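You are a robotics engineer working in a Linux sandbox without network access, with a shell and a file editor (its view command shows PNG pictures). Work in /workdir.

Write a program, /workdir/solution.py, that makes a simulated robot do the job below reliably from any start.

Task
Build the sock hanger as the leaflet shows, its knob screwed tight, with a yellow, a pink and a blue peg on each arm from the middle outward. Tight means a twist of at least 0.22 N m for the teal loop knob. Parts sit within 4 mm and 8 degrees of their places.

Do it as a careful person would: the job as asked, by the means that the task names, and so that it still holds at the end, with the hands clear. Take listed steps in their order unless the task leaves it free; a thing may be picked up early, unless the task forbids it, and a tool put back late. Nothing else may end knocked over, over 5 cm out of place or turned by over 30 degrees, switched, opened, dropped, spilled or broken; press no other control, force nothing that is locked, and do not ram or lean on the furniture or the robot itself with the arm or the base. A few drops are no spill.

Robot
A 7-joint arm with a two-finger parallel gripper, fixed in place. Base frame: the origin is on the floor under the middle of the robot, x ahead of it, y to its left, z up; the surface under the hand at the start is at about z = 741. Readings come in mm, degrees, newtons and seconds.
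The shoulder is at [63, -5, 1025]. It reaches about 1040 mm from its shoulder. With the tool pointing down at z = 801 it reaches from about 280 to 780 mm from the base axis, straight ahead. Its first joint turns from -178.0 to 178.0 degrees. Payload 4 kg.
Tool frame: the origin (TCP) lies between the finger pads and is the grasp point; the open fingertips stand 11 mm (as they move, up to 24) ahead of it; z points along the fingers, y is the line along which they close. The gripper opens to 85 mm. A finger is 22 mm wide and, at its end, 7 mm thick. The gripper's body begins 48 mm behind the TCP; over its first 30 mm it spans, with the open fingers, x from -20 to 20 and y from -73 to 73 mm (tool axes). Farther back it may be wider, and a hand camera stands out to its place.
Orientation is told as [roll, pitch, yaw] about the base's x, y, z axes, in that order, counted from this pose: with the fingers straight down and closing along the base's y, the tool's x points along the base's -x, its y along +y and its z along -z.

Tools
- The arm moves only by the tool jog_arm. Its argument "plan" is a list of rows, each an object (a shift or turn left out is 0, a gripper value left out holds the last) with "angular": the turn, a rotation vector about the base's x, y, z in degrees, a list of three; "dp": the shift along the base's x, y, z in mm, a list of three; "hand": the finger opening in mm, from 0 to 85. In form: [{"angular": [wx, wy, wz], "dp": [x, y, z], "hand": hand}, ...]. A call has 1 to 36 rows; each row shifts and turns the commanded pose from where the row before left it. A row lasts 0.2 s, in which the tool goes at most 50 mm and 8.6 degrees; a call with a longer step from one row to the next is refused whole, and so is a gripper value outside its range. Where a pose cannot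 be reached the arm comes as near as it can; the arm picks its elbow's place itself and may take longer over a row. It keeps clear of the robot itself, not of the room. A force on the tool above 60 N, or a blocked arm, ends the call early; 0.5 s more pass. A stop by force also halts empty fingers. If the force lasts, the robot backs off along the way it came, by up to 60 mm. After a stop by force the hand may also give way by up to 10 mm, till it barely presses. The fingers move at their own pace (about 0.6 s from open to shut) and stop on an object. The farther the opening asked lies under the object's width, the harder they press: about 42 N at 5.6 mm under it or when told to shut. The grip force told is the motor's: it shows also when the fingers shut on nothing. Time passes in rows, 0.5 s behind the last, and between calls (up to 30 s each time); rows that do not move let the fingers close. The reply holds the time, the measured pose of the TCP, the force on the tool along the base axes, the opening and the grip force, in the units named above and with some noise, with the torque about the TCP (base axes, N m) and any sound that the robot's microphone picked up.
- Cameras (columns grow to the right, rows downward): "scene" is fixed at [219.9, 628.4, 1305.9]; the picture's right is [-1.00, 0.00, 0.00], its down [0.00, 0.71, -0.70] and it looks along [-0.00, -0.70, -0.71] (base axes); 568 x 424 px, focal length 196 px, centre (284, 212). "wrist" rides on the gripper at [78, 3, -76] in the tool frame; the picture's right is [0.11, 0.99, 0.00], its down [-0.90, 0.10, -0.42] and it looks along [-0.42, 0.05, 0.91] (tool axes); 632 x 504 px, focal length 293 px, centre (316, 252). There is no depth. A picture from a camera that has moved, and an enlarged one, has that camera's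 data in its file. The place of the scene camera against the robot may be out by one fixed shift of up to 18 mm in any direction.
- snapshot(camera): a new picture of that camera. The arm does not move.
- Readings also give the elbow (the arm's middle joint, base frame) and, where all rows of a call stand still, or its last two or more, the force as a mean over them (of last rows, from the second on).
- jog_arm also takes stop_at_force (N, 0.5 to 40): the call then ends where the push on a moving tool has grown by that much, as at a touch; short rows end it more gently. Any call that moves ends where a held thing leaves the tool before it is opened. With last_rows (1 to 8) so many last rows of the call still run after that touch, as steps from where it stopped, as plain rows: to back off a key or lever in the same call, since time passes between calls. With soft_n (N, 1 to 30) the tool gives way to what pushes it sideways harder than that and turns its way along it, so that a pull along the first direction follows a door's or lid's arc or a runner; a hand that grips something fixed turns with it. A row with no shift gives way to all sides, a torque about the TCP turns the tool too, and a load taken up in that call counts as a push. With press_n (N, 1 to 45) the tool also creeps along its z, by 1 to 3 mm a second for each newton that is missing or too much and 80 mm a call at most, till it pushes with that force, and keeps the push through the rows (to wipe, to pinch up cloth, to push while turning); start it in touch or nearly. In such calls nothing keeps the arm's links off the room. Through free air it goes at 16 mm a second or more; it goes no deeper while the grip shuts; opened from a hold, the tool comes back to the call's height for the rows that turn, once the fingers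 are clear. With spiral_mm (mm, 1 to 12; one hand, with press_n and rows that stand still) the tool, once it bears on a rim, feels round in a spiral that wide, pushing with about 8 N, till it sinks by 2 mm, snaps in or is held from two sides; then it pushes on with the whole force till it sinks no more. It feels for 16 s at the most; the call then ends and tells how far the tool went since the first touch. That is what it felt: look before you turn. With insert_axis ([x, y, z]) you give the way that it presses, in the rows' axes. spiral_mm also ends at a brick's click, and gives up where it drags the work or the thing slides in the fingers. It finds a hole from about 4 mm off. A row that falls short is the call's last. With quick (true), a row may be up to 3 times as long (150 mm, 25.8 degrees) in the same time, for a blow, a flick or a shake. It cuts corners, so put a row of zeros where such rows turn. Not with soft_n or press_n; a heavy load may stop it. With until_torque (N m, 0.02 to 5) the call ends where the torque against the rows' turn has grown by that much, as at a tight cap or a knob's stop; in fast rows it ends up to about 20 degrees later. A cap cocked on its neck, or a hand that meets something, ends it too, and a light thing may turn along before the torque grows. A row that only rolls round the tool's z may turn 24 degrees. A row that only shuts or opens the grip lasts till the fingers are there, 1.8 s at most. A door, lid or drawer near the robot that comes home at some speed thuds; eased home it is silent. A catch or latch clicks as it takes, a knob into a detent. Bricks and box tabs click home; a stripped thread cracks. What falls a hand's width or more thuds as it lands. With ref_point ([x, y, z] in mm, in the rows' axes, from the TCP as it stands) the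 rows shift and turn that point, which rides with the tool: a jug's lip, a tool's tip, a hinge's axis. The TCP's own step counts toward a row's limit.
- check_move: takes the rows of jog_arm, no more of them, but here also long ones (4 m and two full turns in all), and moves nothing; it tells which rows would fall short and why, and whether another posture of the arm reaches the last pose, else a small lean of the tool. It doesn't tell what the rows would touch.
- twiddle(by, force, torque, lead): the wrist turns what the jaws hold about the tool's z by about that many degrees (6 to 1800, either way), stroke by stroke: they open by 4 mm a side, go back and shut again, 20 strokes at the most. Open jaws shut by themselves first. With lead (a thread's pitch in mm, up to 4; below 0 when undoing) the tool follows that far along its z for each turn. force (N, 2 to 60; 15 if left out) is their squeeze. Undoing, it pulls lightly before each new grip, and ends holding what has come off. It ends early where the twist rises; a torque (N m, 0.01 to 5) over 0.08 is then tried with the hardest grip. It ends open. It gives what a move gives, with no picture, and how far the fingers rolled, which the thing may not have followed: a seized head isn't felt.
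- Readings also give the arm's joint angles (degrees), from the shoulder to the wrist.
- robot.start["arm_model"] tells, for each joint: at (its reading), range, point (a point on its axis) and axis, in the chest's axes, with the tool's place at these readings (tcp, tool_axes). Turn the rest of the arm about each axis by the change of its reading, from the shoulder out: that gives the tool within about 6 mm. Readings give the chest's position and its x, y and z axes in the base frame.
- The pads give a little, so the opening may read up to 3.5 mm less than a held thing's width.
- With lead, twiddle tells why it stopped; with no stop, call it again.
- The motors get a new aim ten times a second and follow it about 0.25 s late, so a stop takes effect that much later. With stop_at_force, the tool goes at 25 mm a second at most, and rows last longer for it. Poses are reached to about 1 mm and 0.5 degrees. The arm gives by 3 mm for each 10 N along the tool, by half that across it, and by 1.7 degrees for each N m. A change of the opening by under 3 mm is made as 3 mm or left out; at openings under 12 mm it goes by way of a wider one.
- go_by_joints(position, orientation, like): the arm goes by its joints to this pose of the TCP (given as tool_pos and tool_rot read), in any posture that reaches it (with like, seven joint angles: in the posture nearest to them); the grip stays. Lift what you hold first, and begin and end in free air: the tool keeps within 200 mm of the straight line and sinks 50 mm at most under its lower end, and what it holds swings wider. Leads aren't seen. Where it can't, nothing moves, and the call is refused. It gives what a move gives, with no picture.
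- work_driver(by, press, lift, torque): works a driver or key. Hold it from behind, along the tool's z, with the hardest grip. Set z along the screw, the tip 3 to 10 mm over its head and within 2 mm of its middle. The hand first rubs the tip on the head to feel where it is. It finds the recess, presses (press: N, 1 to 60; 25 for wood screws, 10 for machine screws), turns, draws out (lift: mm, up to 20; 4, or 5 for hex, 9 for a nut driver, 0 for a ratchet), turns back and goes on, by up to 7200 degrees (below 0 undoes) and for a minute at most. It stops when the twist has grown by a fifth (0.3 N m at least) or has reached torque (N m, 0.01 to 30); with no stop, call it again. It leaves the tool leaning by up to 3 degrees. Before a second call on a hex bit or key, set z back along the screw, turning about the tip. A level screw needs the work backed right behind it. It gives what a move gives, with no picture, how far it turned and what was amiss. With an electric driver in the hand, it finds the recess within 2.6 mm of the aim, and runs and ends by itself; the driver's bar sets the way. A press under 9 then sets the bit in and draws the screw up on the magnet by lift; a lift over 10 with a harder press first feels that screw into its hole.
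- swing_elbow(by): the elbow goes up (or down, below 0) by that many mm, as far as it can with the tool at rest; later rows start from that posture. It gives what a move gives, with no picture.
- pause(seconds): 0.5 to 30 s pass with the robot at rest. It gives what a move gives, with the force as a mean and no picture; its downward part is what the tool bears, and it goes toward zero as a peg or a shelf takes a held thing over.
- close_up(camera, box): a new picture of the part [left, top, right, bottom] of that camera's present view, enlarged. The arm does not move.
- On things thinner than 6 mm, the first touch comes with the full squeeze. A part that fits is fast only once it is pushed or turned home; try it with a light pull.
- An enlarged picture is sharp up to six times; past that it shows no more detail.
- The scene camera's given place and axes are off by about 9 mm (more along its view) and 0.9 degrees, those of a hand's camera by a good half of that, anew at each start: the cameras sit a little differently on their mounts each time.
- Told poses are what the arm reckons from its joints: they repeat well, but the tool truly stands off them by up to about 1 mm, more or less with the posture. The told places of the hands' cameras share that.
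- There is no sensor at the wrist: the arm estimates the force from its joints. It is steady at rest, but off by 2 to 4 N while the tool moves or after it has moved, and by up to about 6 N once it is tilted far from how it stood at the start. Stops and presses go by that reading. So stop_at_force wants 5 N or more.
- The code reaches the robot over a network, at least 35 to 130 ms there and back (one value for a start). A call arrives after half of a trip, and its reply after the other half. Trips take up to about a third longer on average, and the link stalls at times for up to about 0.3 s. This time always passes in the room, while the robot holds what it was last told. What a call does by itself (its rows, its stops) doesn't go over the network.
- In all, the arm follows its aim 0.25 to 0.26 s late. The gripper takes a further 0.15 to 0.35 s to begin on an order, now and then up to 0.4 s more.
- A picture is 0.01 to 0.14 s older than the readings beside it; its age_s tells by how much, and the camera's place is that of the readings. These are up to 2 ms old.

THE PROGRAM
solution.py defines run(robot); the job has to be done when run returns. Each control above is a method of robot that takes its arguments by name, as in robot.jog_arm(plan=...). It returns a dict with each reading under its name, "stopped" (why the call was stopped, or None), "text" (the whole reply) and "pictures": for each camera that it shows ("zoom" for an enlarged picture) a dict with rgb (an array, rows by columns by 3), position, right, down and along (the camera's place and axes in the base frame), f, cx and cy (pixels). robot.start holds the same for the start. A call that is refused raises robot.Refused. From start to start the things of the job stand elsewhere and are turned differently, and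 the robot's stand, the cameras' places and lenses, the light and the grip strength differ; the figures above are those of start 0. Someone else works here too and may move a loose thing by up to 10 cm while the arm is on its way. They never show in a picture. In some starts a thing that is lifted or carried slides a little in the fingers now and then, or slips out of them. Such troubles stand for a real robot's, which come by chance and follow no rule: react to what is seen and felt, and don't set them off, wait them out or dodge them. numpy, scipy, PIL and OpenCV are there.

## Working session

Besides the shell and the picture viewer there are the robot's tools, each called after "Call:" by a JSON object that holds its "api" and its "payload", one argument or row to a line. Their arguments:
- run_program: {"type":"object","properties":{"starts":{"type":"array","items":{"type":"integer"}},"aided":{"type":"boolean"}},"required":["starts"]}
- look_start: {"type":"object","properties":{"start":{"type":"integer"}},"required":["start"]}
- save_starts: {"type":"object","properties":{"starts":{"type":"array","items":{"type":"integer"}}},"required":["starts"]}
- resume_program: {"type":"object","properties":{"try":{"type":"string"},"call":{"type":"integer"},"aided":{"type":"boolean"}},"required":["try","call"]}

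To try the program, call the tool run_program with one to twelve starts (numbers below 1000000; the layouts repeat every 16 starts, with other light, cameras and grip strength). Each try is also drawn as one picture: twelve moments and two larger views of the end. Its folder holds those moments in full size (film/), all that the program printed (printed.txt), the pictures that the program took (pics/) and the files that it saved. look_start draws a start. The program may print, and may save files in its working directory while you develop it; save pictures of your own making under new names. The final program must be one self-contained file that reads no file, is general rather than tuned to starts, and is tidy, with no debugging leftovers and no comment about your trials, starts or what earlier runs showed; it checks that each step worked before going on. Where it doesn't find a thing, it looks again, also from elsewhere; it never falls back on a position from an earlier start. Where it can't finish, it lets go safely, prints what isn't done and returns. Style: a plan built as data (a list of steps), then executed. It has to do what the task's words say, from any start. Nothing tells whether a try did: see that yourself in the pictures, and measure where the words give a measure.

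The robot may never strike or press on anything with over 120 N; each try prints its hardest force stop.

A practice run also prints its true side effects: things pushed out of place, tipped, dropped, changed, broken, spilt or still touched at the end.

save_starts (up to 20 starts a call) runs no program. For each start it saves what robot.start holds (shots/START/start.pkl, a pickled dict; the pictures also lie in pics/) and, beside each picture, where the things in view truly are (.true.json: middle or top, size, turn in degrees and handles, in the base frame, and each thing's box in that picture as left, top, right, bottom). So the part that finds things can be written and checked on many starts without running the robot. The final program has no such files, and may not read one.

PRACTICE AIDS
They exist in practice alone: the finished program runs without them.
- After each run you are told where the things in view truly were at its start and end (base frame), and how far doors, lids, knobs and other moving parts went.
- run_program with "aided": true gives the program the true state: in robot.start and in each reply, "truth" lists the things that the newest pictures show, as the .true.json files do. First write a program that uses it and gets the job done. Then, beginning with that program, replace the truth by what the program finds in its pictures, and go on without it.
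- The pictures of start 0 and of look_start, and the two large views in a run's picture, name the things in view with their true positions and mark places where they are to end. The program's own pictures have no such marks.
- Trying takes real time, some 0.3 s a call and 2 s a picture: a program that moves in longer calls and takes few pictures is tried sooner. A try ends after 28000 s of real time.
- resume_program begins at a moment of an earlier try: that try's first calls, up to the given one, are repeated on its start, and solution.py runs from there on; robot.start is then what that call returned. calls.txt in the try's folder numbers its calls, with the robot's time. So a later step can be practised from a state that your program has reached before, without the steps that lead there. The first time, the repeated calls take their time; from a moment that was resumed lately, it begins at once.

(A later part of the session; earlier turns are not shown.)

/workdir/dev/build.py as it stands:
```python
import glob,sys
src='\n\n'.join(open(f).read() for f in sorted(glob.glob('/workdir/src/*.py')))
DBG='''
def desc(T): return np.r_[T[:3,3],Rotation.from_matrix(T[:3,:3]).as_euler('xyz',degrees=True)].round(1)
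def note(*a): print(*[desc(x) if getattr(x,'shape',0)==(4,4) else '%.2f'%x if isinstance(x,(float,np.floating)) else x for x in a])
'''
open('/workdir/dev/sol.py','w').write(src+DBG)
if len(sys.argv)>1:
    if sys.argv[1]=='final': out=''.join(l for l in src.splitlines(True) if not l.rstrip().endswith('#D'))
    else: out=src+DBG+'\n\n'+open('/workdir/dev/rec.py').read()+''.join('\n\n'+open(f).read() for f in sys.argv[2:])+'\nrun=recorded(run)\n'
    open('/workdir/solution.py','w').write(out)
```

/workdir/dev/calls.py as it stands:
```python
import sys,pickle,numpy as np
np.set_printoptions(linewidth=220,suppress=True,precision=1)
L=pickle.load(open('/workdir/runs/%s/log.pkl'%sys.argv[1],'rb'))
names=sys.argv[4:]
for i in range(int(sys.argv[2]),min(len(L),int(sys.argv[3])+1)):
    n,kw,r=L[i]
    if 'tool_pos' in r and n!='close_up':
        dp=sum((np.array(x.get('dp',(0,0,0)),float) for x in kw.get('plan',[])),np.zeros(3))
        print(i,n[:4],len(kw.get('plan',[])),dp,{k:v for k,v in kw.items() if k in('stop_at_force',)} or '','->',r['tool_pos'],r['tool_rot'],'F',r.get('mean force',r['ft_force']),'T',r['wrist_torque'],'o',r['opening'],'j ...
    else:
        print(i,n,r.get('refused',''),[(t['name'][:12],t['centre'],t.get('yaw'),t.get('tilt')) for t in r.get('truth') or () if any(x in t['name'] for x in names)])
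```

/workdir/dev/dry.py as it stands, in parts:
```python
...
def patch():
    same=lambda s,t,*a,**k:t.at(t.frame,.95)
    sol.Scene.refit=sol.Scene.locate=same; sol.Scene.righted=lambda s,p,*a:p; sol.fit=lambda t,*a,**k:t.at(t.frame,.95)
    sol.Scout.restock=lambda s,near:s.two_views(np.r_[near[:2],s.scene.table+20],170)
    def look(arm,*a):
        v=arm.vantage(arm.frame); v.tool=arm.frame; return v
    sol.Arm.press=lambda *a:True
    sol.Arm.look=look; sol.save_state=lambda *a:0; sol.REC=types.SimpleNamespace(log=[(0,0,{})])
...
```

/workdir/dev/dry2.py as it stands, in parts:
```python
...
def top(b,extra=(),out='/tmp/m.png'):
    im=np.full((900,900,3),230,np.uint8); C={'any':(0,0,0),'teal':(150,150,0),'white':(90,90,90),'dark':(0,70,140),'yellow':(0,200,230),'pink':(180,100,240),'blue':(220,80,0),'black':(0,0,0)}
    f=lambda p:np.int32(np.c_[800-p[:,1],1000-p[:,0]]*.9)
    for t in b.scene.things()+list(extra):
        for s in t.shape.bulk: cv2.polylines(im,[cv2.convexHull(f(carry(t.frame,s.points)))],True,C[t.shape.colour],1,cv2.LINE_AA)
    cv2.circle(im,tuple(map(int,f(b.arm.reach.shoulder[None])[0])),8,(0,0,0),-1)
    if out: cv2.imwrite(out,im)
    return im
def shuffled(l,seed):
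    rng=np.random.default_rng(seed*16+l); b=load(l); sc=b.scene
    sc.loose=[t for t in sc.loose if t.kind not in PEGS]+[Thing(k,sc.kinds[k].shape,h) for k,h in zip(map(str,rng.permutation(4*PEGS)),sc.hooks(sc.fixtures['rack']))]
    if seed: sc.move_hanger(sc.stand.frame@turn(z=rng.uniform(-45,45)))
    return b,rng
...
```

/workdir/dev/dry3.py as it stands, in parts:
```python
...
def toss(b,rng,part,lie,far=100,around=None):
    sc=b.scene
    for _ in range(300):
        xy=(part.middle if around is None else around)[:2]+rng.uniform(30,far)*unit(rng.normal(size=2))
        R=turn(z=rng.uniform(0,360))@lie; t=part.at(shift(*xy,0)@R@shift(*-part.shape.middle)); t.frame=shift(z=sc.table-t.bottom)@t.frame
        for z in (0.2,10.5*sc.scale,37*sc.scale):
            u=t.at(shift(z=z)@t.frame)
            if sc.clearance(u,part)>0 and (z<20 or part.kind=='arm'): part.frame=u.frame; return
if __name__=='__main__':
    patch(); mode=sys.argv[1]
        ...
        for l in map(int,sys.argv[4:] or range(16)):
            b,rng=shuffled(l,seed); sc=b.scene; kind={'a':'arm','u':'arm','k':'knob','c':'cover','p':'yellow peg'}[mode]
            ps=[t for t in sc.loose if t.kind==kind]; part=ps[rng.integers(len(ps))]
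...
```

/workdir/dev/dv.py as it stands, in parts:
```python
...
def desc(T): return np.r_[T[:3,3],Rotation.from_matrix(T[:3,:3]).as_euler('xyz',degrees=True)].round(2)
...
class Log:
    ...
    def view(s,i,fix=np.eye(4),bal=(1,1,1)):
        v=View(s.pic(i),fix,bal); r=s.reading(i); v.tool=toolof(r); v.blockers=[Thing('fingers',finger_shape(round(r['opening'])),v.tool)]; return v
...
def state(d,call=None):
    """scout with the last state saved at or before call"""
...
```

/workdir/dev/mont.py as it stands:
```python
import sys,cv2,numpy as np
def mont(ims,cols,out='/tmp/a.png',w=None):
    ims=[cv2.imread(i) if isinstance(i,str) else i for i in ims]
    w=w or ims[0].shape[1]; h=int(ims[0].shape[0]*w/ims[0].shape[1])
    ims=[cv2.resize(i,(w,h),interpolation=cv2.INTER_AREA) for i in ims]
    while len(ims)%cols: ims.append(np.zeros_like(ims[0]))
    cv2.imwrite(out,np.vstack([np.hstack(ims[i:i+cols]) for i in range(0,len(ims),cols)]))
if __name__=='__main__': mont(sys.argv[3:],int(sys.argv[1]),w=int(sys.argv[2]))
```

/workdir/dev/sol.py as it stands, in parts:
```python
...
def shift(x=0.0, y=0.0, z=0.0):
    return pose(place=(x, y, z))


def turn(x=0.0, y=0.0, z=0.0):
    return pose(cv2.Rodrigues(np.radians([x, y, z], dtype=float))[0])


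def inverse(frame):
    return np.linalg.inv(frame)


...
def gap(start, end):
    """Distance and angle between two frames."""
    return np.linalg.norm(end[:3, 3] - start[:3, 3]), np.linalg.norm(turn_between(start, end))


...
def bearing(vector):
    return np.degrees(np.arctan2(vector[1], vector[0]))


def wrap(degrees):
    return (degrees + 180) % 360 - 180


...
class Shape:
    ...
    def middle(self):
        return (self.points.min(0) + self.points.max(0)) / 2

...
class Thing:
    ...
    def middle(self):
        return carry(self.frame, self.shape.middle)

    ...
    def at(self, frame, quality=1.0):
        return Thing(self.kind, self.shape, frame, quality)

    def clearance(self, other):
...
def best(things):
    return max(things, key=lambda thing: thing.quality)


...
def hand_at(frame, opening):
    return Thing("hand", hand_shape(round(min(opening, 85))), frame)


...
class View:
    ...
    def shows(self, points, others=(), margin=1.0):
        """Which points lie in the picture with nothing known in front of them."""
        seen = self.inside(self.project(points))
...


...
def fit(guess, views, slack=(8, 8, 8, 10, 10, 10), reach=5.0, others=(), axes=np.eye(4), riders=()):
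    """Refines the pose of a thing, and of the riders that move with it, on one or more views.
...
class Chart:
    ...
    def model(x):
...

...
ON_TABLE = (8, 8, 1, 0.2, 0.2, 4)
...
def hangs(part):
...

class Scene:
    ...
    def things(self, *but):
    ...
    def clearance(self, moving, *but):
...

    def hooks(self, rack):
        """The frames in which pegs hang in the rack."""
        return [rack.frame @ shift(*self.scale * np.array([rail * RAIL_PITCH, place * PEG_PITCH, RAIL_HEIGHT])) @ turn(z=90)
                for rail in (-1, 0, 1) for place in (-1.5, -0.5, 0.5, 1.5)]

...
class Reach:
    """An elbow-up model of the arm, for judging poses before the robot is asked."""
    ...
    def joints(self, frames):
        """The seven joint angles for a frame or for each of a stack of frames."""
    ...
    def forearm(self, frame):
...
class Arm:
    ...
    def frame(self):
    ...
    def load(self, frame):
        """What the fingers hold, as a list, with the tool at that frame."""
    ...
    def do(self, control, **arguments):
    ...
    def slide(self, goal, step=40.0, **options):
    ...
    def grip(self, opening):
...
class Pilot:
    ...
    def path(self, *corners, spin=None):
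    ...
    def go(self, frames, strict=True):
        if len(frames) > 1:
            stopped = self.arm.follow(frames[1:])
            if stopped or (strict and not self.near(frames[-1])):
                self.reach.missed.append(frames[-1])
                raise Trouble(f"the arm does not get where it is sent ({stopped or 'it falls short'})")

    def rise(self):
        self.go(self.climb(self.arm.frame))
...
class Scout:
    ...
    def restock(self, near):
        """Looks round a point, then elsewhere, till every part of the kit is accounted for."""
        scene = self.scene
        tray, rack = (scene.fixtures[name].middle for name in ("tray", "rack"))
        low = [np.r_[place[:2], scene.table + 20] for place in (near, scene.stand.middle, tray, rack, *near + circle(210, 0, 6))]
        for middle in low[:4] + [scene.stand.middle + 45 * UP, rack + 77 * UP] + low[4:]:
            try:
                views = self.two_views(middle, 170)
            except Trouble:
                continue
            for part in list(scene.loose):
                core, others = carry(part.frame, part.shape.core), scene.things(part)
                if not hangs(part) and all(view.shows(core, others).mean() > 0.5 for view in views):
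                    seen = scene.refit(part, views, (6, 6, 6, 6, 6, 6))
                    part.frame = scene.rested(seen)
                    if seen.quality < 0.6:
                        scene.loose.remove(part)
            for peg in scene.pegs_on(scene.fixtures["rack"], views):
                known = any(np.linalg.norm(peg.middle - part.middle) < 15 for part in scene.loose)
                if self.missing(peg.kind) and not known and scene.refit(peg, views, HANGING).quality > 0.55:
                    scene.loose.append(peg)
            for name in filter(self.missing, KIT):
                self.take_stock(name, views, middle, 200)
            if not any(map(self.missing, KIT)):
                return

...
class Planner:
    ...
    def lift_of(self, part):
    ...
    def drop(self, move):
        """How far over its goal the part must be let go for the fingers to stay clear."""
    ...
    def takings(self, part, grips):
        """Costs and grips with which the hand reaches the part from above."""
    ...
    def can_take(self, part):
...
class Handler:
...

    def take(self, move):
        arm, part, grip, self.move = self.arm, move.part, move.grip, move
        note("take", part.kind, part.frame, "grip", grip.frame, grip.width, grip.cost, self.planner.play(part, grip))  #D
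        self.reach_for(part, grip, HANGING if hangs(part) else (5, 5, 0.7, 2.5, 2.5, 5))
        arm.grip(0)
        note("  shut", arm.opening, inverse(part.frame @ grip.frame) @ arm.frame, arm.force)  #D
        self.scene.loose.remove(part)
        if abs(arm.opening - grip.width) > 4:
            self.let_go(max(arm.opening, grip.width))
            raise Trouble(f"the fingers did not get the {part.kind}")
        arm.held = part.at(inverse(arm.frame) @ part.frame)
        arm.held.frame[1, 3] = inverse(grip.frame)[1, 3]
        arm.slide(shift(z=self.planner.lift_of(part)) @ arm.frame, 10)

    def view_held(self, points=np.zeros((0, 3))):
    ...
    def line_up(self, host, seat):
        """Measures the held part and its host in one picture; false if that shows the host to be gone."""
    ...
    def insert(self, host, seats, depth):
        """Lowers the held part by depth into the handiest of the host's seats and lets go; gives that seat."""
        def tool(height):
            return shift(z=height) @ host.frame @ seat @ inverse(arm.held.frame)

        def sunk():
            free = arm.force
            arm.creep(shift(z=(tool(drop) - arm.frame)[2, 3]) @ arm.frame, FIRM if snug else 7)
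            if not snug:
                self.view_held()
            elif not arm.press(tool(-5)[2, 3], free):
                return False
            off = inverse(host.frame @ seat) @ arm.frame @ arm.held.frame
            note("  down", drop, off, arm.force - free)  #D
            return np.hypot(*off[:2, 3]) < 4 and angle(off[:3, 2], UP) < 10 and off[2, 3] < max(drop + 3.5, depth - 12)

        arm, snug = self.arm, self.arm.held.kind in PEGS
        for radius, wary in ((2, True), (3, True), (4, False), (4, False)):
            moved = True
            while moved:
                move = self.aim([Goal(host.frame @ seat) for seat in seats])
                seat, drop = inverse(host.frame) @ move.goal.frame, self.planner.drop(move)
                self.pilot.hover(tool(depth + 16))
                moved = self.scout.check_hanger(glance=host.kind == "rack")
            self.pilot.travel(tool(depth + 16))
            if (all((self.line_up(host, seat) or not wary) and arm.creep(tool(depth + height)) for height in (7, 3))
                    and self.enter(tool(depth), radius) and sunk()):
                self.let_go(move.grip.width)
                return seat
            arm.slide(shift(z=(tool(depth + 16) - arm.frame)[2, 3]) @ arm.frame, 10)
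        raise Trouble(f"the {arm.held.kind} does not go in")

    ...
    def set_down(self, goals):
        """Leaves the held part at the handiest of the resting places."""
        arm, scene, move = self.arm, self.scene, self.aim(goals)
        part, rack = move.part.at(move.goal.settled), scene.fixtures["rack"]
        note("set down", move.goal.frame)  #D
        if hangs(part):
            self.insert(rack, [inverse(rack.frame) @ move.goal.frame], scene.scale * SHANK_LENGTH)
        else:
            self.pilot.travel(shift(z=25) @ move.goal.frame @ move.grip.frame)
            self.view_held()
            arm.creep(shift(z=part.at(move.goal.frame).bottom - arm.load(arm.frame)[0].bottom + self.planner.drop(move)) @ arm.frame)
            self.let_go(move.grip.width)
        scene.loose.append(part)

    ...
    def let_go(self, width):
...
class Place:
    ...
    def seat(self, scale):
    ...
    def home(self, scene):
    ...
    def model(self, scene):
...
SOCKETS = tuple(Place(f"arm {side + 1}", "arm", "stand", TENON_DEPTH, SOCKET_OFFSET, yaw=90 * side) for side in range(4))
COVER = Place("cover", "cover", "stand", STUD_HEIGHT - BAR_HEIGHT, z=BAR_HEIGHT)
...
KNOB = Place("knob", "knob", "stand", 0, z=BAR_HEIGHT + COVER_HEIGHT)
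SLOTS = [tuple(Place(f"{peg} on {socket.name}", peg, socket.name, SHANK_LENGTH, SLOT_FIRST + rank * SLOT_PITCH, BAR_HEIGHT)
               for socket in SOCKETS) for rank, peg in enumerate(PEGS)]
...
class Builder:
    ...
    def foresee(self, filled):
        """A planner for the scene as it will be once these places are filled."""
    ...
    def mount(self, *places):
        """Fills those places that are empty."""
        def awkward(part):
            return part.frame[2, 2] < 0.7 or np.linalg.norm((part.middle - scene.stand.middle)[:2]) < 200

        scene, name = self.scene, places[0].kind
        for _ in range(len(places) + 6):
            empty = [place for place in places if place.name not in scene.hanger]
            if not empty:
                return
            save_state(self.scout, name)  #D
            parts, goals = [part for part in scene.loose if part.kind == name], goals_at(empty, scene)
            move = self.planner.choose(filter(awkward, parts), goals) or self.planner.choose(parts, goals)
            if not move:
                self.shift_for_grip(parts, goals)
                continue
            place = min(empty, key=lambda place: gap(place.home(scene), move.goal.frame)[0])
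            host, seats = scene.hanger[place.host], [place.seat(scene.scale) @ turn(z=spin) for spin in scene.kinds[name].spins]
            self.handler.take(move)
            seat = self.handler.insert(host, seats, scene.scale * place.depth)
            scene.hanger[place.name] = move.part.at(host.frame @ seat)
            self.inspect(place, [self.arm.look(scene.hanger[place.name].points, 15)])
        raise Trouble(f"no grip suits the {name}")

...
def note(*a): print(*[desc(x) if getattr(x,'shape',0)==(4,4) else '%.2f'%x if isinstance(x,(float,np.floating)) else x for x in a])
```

```bash
cd /workdir && cat > dev/t51.py <<'E'
import pickle,glob,sys,os,numpy as np
rows=[]
for d in sorted(sum((glob.glob('/workdir/runs/%s_start*'%r) for r in sys.argv[1:]),[])):
    L=pickle.load(open(d+'/log.pkl','rb')); tw=[i for i,l in enumerate(L) if l[0]=='twiddle']
    if not tw: continue
    seq=[]; F=0; s=int(d.split('start')[1])
    for i in range(tw[0]-1,len(L)):
        r=L[i][2]; T={t['name'].split()[-1]:t for t in r.get('truth') or ()}
        if r.get('opening',0)>80: break
        F=max(F,r.get('grasp_force',0))
        h=[x['hand'] for x in L[i][1].get('plan',[]) if 'hand' in x]
        if 'knob' in T and 'stand' in T and (i in tw or i==tw[0]-1 or (h and h[0]>0)):
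            seq.append('%d%s'%((T['knob']['yaw']-T['stand']['yaw'])%360,'(%.2f)'%(L[i-1][2]['wrist_torque'][2]-r['wrist_torque'][2]) if h and 'wrist_torque' in L[i-1][2] else ''))
    rows.append((s%16,os.path.basename(d),'F %.0f'%F,*seq))
for r in sorted(rows): print(*r)
E
python3 dev/t51.py 019 020 021 | cut -c1-260
```

```text
0 020_start0 F 42 308 309 308 228 197(0.46)
0 021_start16 F 29 135 135 135 55 46(0.18) 33(0.39) 23(0.30) 22(0.47) 22(-0.01)
1 021_start17 F 33 255 255 254 252 251 247(0.05) 226(0.39) 220(0.39) 220(0.01)
2 020_start2 F 42 32 31 31 116 86(-0.05)
2 021_start18 F 34 169 169 169 260 256(0.06) 238(0.18) 235(0.28) 222(0.40) 222(0.42) 222(-0.01)
3 019_start3 F 38 12 13 15 16 99 68(0.39)
3 021_start3 F 39 347 347 347 346 69 80(0.05) 63(0.16) 44(0.43) 44(0.22) 42(0.44) 42(0.01)
4 020_start4 F 42 270 270 269 223 189(0.46)
5 021_start21 F 22 137 138 139 229 215(0.19) 213(0.18) 207(0.28) 204(0.33) 202(0.17) 202(0.24) 201(0.21) 201(0.30) 200(0.21) 200(0.31) 200(0.26) 200(0.41) 200(0.17) 200(0.23) 200(0.17) 200(0.52) 200(0.00)
6 020_start6 F 36 125 125 125 92 60(0.56)
7 020_start7 F 25 112 113 115 275 263(0.29)
7 021_start23 F 43 106 106 106 268 253(0.27) 238(0.47) 238(0.00)
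8 019_start8 F 41 45 45 44 10 354(0.45)
8 021_start8 F 41 346 345 344 297 274(0.25) 269(0.40) 266(0.60) 266(-0.01)
9 019_start9 F 42 224 224 224 89 54(0.65)
9 021_start9 F 42 55 54 52 278 280(0.08) 251(0.39) 246(0.48) 246(-0.01)
11 021_start27 F 27 270 272 271 270 221 227(0.06) 234(0.01) 233(-0.02) 224(0.09) 234(0.05) 227(0.07) 223(0.12) 209(0.21) 196(0.33) 196(0.35) 193(0.38) 193(-0.01)
12 020_start12 F 39 181 180 179 179 222 197(0.24)
13 019_start13 F 45 224 224 227 229 98 72(0.38)
13 020_start13 F 46 225 224 226 226 98 69(0.35)
13 021_start29 F 32 229 229 229 229 80 59(0.31) 54(0.29) 52(0.27) 48(0.01) 48(0.38) 49(0.21) 48(0.45) 48(0.00)
15 019_start15 F 40 326 327 328 212 171(0.62)
15 021_start15 F 40 315 314 315 174 157(0.40) 155(0.40) 155(0.01)
```

```bash
cd /workdir && sed -n '/^def fit/,/^def fill/p' src/20_vision.py; cat dev/dv.py; python3 dev/calls.py 021_start21 536 634 | grep -E "^[0-9]+ close" | cut -d' ' -f1 | tr '\n' ' '; ls runs/021_start21 runs/021_start29
```

```text
def fit(guess, views, slack=(8, 8, 8, 10, 10, 10), reach=5.0, others=(), axes=np.eye(4), riders=()):
    """Refines the pose of a thing, and of the riders that move with it, on one or more views.

    Slack is the expected error of the guess along and about the given axes. The result's
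    quality is the share of its visible contour that lies on edges of the pictures.
    """
    pivot = pose(axes[:3, :3], guess.middle)
    start = inverse(pivot) @ guess.frame
    stiffness = 1 / np.r_[slack, np.full(3 * len(views) - 3, 0.3)] ** 2
    state = np.zeros(len(stiffness))
    pixel = max(np.linalg.norm(view.eye - guess.middle) / view.focus for view in views)
    finest = max(2.0 if riders else 0.5, 2.5 * pixel)

    def frame_in(number):
        sway = state[3 + 3 * number:6 + 3 * number] if number else np.zeros(3)
        return shift(*sway) @ pivot @ nudge(state) @ start

    def things_in(number):
        return [thing.at(frame_in(number) @ inverse(guess.frame) @ thing.frame) for thing in (guess, *riders)]

    for span in np.r_[reach, np.geomspace(max(reach, finest), finest, 3 if riders else 5)]:
        edges = [joint_edges(things_in(k), view, span, others) for k, view in enumerate(views)]
        for tolerance in span * np.array([0.6, 0.4, 0.25, 0.18]):
            normal, pull = np.diag(stiffness), stiffness * state
            for k, (view, seen) in enumerate(zip(views, edges)):
                frame = frame_in(k)
                misses = seen.misses(inverse(view.frame) @ frame)
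                planes = seen.planes @ view.frame[:3, :3].T
                slopes = np.zeros((len(misses), len(state)))
                slopes[:, :3] = planes @ pivot[:3, :3]
                levers = carry(inverse(pivot) @ frame, seen.points) - state[:3]
                slopes[:, 3:6] = np.radians(np.cross(levers, slopes[:, :3]))
                if k:
                    slopes[:, 3 + 3 * k:6 + 3 * k] = planes
                weights = seen.weights / (1 + (misses / tolerance) ** 2) ** 2 / (2 * tolerance) ** 2
                normal += slopes.T @ (slopes * weights[:, None])
                pull += slopes.T @ (misses * weights)
            state -= np.linalg.solve(normal, pull)
    hits = np.concatenate([seen.weights * (np.abs(seen.misses(inverse(view.frame) @ frame_in(k))) < 0.5 * finest)
                           for k, (view, seen) in enumerate(zip(views, edges))])
    return guess.at(frame_in(0), hits.sum() / max(len(hits), 30))


def fill(thing, views, others=()):
import sys,pickle,glob,json,os
sys.path.insert(0,'/workdir/dev')
os.system('python3 /workdir/dev/build.py')
import sol
from sol import *
from mont import mont
np.set_printoptions(linewidth=200,suppress=True,precision=2)
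def draw(view,things,others=(),col=(0,0,255)):
    im=np.clip(view.rgb[:,:,::-1],0,255).astype(np.uint8).copy()
    for t in things:
        eye=carry(inverse(t.frame),view.eye); per=view.focus/np.linalg.norm(eye-t.shape.middle)
        p,a,o=contour(t.shape,eye,max(.5,5/per)); P=carry(t.frame,p); k=view.shows(P,others)
        for u,kk in zip(view.project(P),k):
            if abs(u).max()<3000: cv2.circle(im,(int(u[0]*16),int(u[1]*16)),14,col if kk else (255,128,0),-1,cv2.LINE_AA,4)
        u=view.project(t.middle)
        if abs(u).max()<3000: cv2.putText(im,'%.2f'%t.quality,(int(u[0]),int(u[1])),0,.5,(255,255,255),1)
    return im
def desc(T): return np.r_[T[:3,3],Rotation.from_matrix(T[:3,:3]).as_euler('xyz',degrees=True)].round(2)
def toolof(r): return pose(Rotation.from_euler('xyz',r['tool_rot'],degrees=True).as_matrix()@np.diag([-1.,1,-1]),r['tool_pos'])
from scipy.spatial import cKDTree
def fit_dims(names,cases,rounds=4,reach=1.0,verbose=True):
    """cases: (make(), frame, views)"""
    x0=np.array([getattr(sol,n) for n in names],float); x=x0.copy(); frames=[c[1] for c in cases]
    def setp(x):
        for n,v in zip(names,x): setattr(sol,n,float(v))
    for it in range(rounds):
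        setp(x); H=np.eye(len(x))/4; g=(x-x0)/4; allr=[]
        for ci,(make,_,views) in enumerate(cases):
            t=fit(Thing('x',make(),frames[ci]),views,reach=1.5); frames[ci]=t.frame
            obs=[]
            for v in views:
                e=find_edges(t,v,reach if it<rounds-1 else reach/2); C=carry(inverse(v.frame)@t.frame,e.points); C=C-e.planes*(C*e.planes).sum(1)[:,None]; k=e.weights>.5; obs.append(C[k]/C[k,2:])
            def res(shape,m):
                out=[]
                for k,(v,o) in enumerate(zip(views,obs)):
                    F=shift(*(m[3+3*k:6+3*k] if k else (0,0,0)))@t.frame@nudge(m); M=inverse(v.frame)@F
                    p,a,_=contour(shape,inverse(M)[:3,3],.25); C=carry(M,p); A=a@M[:3,:3].T
                    j=cKDTree(C[:,:2]/C[:,2:]).query(o[:,:2])[1]; out.append(((o*C[j,2:]-C[j])*A[j]).sum(1))
                return np.concatenate(out)
            n=3+3*len(views); sh=make(); r=res(sh,np.zeros(n)); allr.append(r)
            Jp=np.array([(res(sh,.02*np.eye(n)[i])-r)/.02 for i in range(n)]).T; Jx=[]
            for i in range(len(x)):
                setp(x+.02*np.eye(len(x))[i]); Jx.append((res(make(),np.zeros(n))-r)/.02)
            setp(x); Jx=np.array(Jx).T
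            tol=[.5,.3,.15,.1,.1,.1,.1][it]
            w=(1/(1+(r/tol)**2)**2/.2**2)*(abs(Jx).max(1)<3)*(abs(Jp).max(1)<4)
            Hp=Jp.T@(Jp*w[:,None])+np.diag(np.r_[np.full(6,.01),np.full(n-6,1/.09)]); B=Jx.T@(Jp*w[:,None])
            H+=Jx.T@(Jx*w[:,None])-B@np.linalg.solve(Hp,B.T); g+=Jx.T@(r*w)-B@np.linalg.solve(Hp,Jp.T@(r*w))
        x=x-np.linalg.solve(H,g)
    setp(x); sd=np.sqrt(np.diag(np.linalg.inv(H)))
    print(', '.join('%s=%.2f(%.2f)'%a for a in zip(names,x,sd)),'| med',np.median(abs(np.concatenate(allr))).round(3))
    return [fit(Thing('x',c[0](),f),c[2],reach=1) for c,f in zip(cases,frames)]
class Log:
    def __init__(s,d):
        if isinstance(d,int): d=glob.glob('/workdir/runs/%03d_*'%d)[0]
        s.d=d; s.L=pickle.load(open(d+'/log.pkl','rb')); s.files={}
        fs=sorted(glob.glob(d+'/pics/*.png'),key=lambda f:int(os.path.basename(f).split('_')[0]))
        fs=[f for f in fs if not os.path.basename(f).startswith('000_')]
        s.pics=[i for i,(n,kw,r) in enumerate(s.L) if i and r['pictures']]
        s.files=dict(zip(s.pics,fs[-len(s.pics):] if len(fs)-len(s.pics) in (1,2) else fs))
    def pic(s,i):
        p=dict(list(s.L[i][2]['pictures'].values())[0]); p['rgb']=cv2.imread(s.files[i])[:,:,::-1].copy(); return p
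    def reading(s,i):
        while 'tool_pos' not in s.L[i][2]: i-=1
        return s.L[i][2]
    def view(s,i,fix=np.eye(4),bal=(1,1,1)):
        v=View(s.pic(i),fix,bal); r=s.reading(i); v.tool=toolof(r); v.blockers=[Thing('fingers',finger_shape(round(r['opening'])),v.tool)]; return v
def surveys():
    cal=pickle.load(open('/workdir/dev/cal.pkl','rb'))
    for d,(fix,hub,scale) in cal.items():
        L=Log(d); vs=[L.view(i,fix) for i in L.pics[7:13]]
        w=colours_at(carry(hub,scale*np.vstack([circle(35,1.5),circle(35,-146),circle(55,-146)])),vs+[L.view(i,fix) for i in L.pics[1:4]],[Thing('s',stand_shape(scale),hub)]); L.nw=(w.max(1)<248).sum(); w=np.median(w[w.max(1)<248],0); bal=w.mean()/w
        L.V=[L.view(i,fix,bal) for i in L.pics[:15]]; L.hub=hub; L.scale=scale; L.table=hub[2,3]-HUB_HEIGHT*scale; L.T=L.L[0][2]['truth']; L.n=int(d.split('start')[1]); L.white=w
        yield L
class End(BaseException): pass
class Replay:
    class Refused(Exception): pass
    def __init__(s,d,stop=None): s.log=Log(d); s.i=0; s.start=s.log.L[0][2]; s.stop=stop or len(s.log.L)-1
    def __getattr__(s,name):
        def call(**kw):
            s.i+=1
            if s.i>s.stop or s.log.L[s.i][0]!=name: raise End(s.i)
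            r=dict(s.log.L[s.i][2])
            if 'refused' in r: raise s.Refused(r['refused'])
            if r['pictures']: r['pictures']={list(r['pictures'])[0]:s.log.pic(s.i)}
            return r
        return call
def hsv(c): return cv2.cvtColor(np.float32(c).reshape(1,-1,3),cv2.COLOR_RGB2HSV)[0]*[1,100,1]
def state(d,call=None):
    """scout with the last state saved at or before call"""
    d=d if '/' in d else '/workdir/runs/'+d
    ns=sorted(int(os.path.basename(f)[5:-4]) for f in glob.glob(d+'/state[0-9]*.pkl')); n=max(k for k in ns if call is None or k<=call)
    R=Replay(d); R.i=0
    while R.log.L[R.i+1][0]!='snapshot': R.i+=1
    arm=Arm(R); sc=Scene(); L=R.log; arm.reading=L.reading(call or n)
    arm.fix,arm.balance,s,sc.table,(fx,lo,bu),held=pickle.load(open(d+'/state%d.pkl'%n,'rb')); sc.scale=s; sc.kinds=kinds_of(s)
    def mk(k,f): return Thing(k,stand_shape(s) if k=='stand' else foot_shape(s) if k=='foot' else post_shape(s) if k=='post' else leaflet_shape() if k=='leaflet' else sc.kinds[k].shape,f)
    sc.fixtures={n:mk(k,f) for n,k,f in fx}; sc.loose=[mk(k,f) for n,k,f in lo]; sc.hanger={n:mk(k,f) for n,k,f in bu}; arm.held=held and mk(*held)
    sc.fixtures['post']=mk('post',sc.fixtures['tray'].frame)
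    S=Scout(Pilot(arm,sc)); S.L=L; S.v=lambda i:L.view(i,arm.fix,arm.balance); return S
def zoomed(view,things,others=(),reach=None,size=560,margin=12):
    """crop round things, with model contour and found edges"""
    p=view.project(np.vstack([t.points for t in things])); p=np.clip(p,0,view.size); a=p.min(0)-margin; n=(np.ptp(p,axis=0)+2*margin).max(); k=size/n
    im=cv2.warpAffine(np.clip(view.rgb[:,:,::-1],0,255).astype(np.uint8),np.float32([[k,0,-a[0]*k],[0,k,-a[1]*k]]),(size,size),flags=cv2.INTER_CUBIC)
    for t in things:
        e=find_edges(t,view,reach or 1,[o for o in (*others,*things) if o is not t]); P=carry(t.frame,e.points); m=e.misses(inverse(view.frame)@t.frame)
        Q=P-(e.planes@view.frame[:3,:3].T)*m[:,None]
        for u,q,w in zip((view.project(P)-a)*k,(view.project(Q)-a)*k,e.weights):
            cv2.circle(im,(int(u[0]*16),int(u[1]*16)),18,(0,0,255),-1,cv2.LINE_AA,4)
            if reach and w>.3: cv2.circle(im,(int(q[0]*16),int(q[1]*16)),18,(0,255,0) if w>.8 else (255,0,0),-1,cv2.LINE_AA,4)
    cv2.putText(im,' '.join('%.2f'%t.quality for t in things[:4]),(5,20),0,.6,(0,255,255),2)
    return im
536 539 541 543 546 550 554 558 562 566 570 574 577 579 581 584 588 592 596 600 604 608 612 616 620 624 628 runs/021_start21:
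calls.txt
film
film.png
log.pkl
out.txt
pics
printed.txt
solution.py
state101.pkl
state1091.pkl
state129.pkl
state159.pkl
state187.pkl
state214.pkl
state241.pkl
state273.pkl
state435.pkl
state467.pkl
state499.pkl
state531.pkl
state635.pkl
state73.pkl
state741.pkl
state855.pkl
state973.pkl

runs/021_start29:
calls.txt
film
film.png
log.pkl
out.txt
pics
printed.txt
solution.py
state106.pkl
state140.pkl
state159.pkl
state187.pkl
state215.pkl
state242.pkl
state271.pkl
state351.pkl
state377.pkl
state411.pkl
state443.pkl
state47.pkl
state475.pkl
state485.pkl
state495.pkl
state505.pkl
state515.pkl
state533.pkl
state76.pkl
```

```bash
cd /workdir && python3 - <<'E'
import sys; sys.path.insert(0,'dev'); from ed import *
sub(30,'''    def hooks(self, rack):''','''    def track(self, mat, riders, views):
        """Follows the tray or the rack, and what rides on it, if the views show that it has been nudged."""
        if all(view.shows(mat.points).mean() > 0.6 for view in views):
            others = self.things(mat, *riders)
            seen = fit(mat, views, ON_TABLE, 8, others)
            if seen.quality < 0.35:
                seen = best(fit(mat.at(mat.frame @ shift(*offset) @ turn(z=yaw)), views, ON_TABLE, 8, others)
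                            for offset in circle(14, 0, 6) for yaw in (-7, 0, 7))
            note("  track", mat.kind, inverse(mat.frame) @ seen.frame, seen.quality)  #D
            if seen.quality > 0.35 and np.abs(seen.points - mat.points).max() > 4:
                for thing in (*riders, mat):
                    thing.frame = seen.frame @ inverse(mat.frame) @ thing.frame

    def hooks(self, rack):''')
sub(60,'''            for part in list(scene.loose):
                core, others''','''            scene.track(scene.fixtures["tray"], [scene.fixtures["post"]], views)
            scene.track(scene.fixtures["rack"], list(filter(hangs, scene.loose)), views)
            for part in list(scene.loose):
                core, others''')
sub(70,'''        arm.slide(shift(z=self.planner.lift_of(part)) @ arm.frame, 10)
''','''        if hangs(part):
            skew = wrap(2 * bearing((inverse(self.scene.fixtures["rack"].frame) @ part.frame)[:3, 1])) / 2
            arm.slide(arm.frame @ arm.held.frame @ turn(z=-skew) @ inverse(arm.held.frame))
        arm.slide(shift(z=self.planner.lift_of(part)) @ arm.frame, 10)
''')
sub(70,'''    def take(self, move):
''','''    def take(self, move):
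        """Grips the part and lifts it; a peg is first turned square, so that it does not bind in the rack."""
''')
sub(70,'''        def tool(height):
            return shift(z=height) @ host.frame @ seat @ inverse(arm.held.frame)
''','''        def seat():
            planned = inverse(host.frame) @ move.goal.frame @ move.grip.frame @ arm.held.frame
            return min(seats, key=lambda seat: gap(seat, planned)[1])

        def tool(height):
            return shift(z=height) @ host.frame @ seat() @ inverse(arm.held.frame)
''')
sub(70,"off = inverse(host.frame @ seat) @","off = inverse(host.frame @ seat()) @")
sub(70,"                seat, drop = inverse(host.frame) @ move.goal.frame, self.planner.drop(move)\n","                drop = self.planner.drop(move)\n")
sub(70,"self.line_up(host, seat) or","self.line_up(host, seat()) or")
sub(70,'''                self.let_go(move.grip.width)
                return seat
''','''                part = move.part.at(host.frame @ seat())
                self.let_go(move.grip.width)
                return part
''')
sub(70,"and lets go; gives that seat.","and lets go; gives it as it sits.")
sub(80,'''            seat = self.handler.insert(host, seats, scene.scale * place.depth)
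            scene.hanger[place.name] = move.part.at(host.frame @ seat)
''','''            scene.hanger[place.name] = self.handler.insert(host, seats, scene.scale * place.depth)
''')
sub(50,'''                self.reach.missed.append(frames[-1])
''','''                self.reach.missed.append(frames[-1])
                if self.arm.wound_up:
                    self.arm.do("swing_elbow", by=200)
''')
E
cat > dev/t52.py <<'E'
from dv import *
sol.note=lambda *a:print(a[1],desc(a[2]),round(a[3],2))
for d,c0,c1 in (('021_start21',536,634),('021_start29',364,533),('021_start17',208,230),('021_start15',156,200),('021_start28',185,230)):
    S=state(d,c0); P=[i for i in S.L.pics if c0+3<i<c1]; print(d)
    for a,b in zip(P[::2],P[1::2]):
        sc=S.scene; V=[S.v(a),S.v(b)]
        for k in ('tray','rack'):
            f=sc.fixtures[k].frame; sc.track(sc.fixtures[k],[],V); sc.fixtures[k].frame=f
E
python3 dev/t52.py
```

```text
021_start21
tray [ 0.88  0.07  0.76  0.02 -0.03 -0.04] 0.78
tray [-0.26  0.46 -0.09  0.11  0.06 -0.03] 0.79
rack [ 2.38 -2.85  0.09  0.   -0.17 -5.54] 0.49
rack [ 2.05 -2.74  0.16 -0.02 -0.02 -5.57] 0.55
021_start29
021_start17
rack [-0.17 -0.76  0.23  0.   -0.12 -0.04] 0.52
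021_start15
tray [ 0.1  -0.03  0.17 -0.01  0.01  0.01] 0.66
021_start28
tray [-0.38  0.21 -0.04  0.03  0.03  0.02] 0.68
```

```bash
cd /workdir && python3 - <<'E'
import sys; sys.path.insert(0,'dev'); from ed import *
sub(30,"if all(view.shows(mat.points).mean() > 0.6 for view in views):","if np.mean([view.shows(mat.points) for view in views]) > 0.5:")
E
cat > dev/t53.py <<'E'
from dry3 import *
import collections
patch(); sol.note=lambda *a:0
def why(b,p):
    sc=b.scene; P=b.planner; k=sc.kinds[p.kind]; C=collections.Counter()
    def bl(h,lim=.7): return tuple(sorted({t.kind for t in sc.things(p) if t.clearance(h)<lim}|({'table'} if h.bottom-sc.table<lim else set())))
    for c,g in P.takings(p,k.grips+k.holds):
        T=p.frame@g.frame
        for tag,h in (('shut',hand_at(T,g.width)),('open',hand_at(T,g.width+7.5)),('back',hand_at(T@shift(z=-55),g.width+7.5)),('fore',b.arm.reach.forearm(T)),('lift',hand_at(shift(z=22)@T,g.width)),('lift',hand_at(shift(z=44)@T,g.width))):
            if bl(h): C[tag,bl(h)]+=1; break
        else: C['other']+=1
    return C
if __name__=='__main__':
    b=load(13,'/workdir/runs/021_start29',475); p=[t for t in b.scene.loose if t.kind=='yellow peg'][0]
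    print(why(b,p)); top(b)
E
python3 dev/t53.py
```

```text
Counter({('shut', ('arm', 'pink peg', 'rack')): 6, ('shut', ('arm', 'cover', 'knob', 'stand', 'yellow peg')): 6, ('shut', ('arm', 'blue peg', 'pink peg', 'rack')): 4, ('shut', ('arm', 'rack')): 2, ('shut', ('arm', 'stand', 'yellow peg')): 2, ('shut', ('arm', 'pink peg', 'rack', 'yellow peg')): 2, ('shut', ('arm', 'yellow peg')): 2, ('shut', ('arm',)): 1, ('shut', ('arm', 'blue peg', 'rack')): 1, ('shut', ('arm', 'pink peg', 'yellow peg')): 1, ('shut', ('arm', 'pink peg', 'stand', 'yellow peg')): 1})
```

View /tmp/m.png

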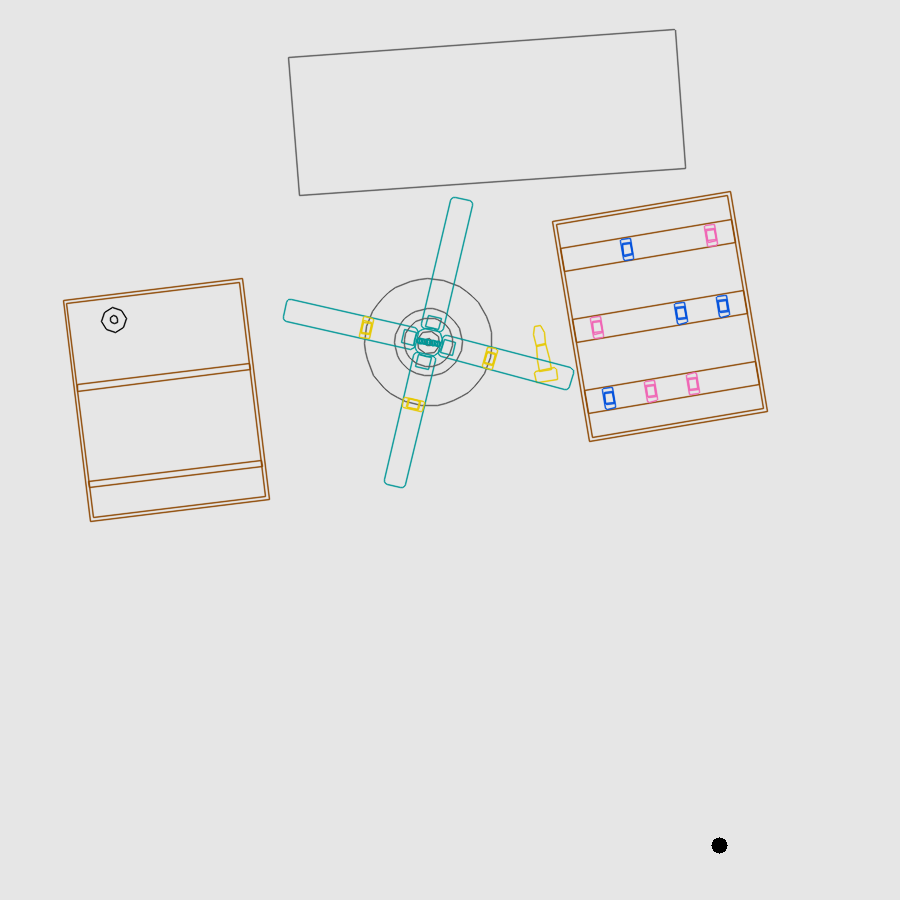

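```bash
cd /workdir && cat > dev/t54.py <<'E'
# share of dropped pegs that can be taken; drops along the way from a hook to a slot
from t53 import *
def cases(n=4):
    b=load(13,'/workdir/runs/021_start29',475); yield 'real',b,[t for t in b.scene.loose if t.kind=='yellow peg'][0]
    for l in range(16):
        for seed in range(n):
            b,rng=shuffled(l,seed); sc=b.scene; k=rng.integers(12); order=[p for s in SLOTS for p in s]
            later=b.foresee((*SOCKETS,COVER,KNOB,*order[:k//4*4])); sc.loose,sc.hanger=later.scene.loose,later.scene.hanger
            ps=[t for t in sc.loose if t.kind==order[k].kind]; p=ps[rng.integers(4)]; a=rng.uniform(.3,1)
            for q in ps:
                if q is not p: sc.loose.remove(q)
            for q in SLOTS[k//4]:
                if q is not order[k]: sc.hanger[q.name]=q.model(sc)
            toss(b,rng,p,turn(y=90),45,(1-a)*p.middle+a*order[k].home(sc)[:3,3])
            if not hangs(p): yield '%d/%d'%(l,seed),b,p
if __name__=='__main__':
    if len(sys.argv)>1:
        def strain(self,frames):
            bend, twist, flex, roll = np.moveaxis(self.joints(frames), -1, 0)[3:]
            return np.where((flex<30)&(bend>16)&(bend<140),3,old(self,frames))
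        old=Reach.strain; Reach.strain=strain
    bad=[];n=0
    for tag,b,p in cases():
        n+=1
        if not b.planner.can_take(p):
            im=top(b,out=None); c=(int((800-p.middle[1])*.9),int((1000-p.middle[0])*.9)); cv2.circle(im,c,35,(0,0,255),1); cv2.putText(im,tag,(310,180),0,.8,(0,0,0),2); bad.append(cv2.resize(im[150:750,300:],(300,300),interpolation=cv2.INTER_AREA))
            if tag=='real': print(why(b,p))
    print(len(bad),'of',n); bad+=[bad[0]*0]*(-len(bad)%5); cv2.imwrite('/tmp/m_p%d.png'%len(sys.argv),np.vstack([np.hstack(bad[i:i+5]) for i in range(0,len(bad),5)]))
E
python3 dev/t54.py > /tmp/a.txt & python3 dev/t54.py 1; wait; cat /tmp/a.txt | tail -1
```

```text
Counter({('shut', ('arm', 'blue peg', 'rack')): 8, ('shut', ('arm', 'pink peg', 'rack')): 6, ('shut', ('arm', 'cover', 'knob', 'stand', 'yellow peg')): 6, ('shut', ('arm', 'rack')): 4, ('shut', ('arm', 'blue peg', 'pink peg', 'rack')): 4, ('shut', ('arm', 'stand', 'yellow peg')): 2, ('shut', ('arm', 'pink peg', 'rack', 'yellow peg')): 2, ('shut', ('arm', 'yellow peg')): 2, ('shut', ('arm',)): 1, ('shut', ('arm', 'pink peg', 'yellow peg')): 1, ('shut', ('arm', 'pink peg', 'stand', 'yellow peg')): 1})
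48 of 65
50 of 65
```

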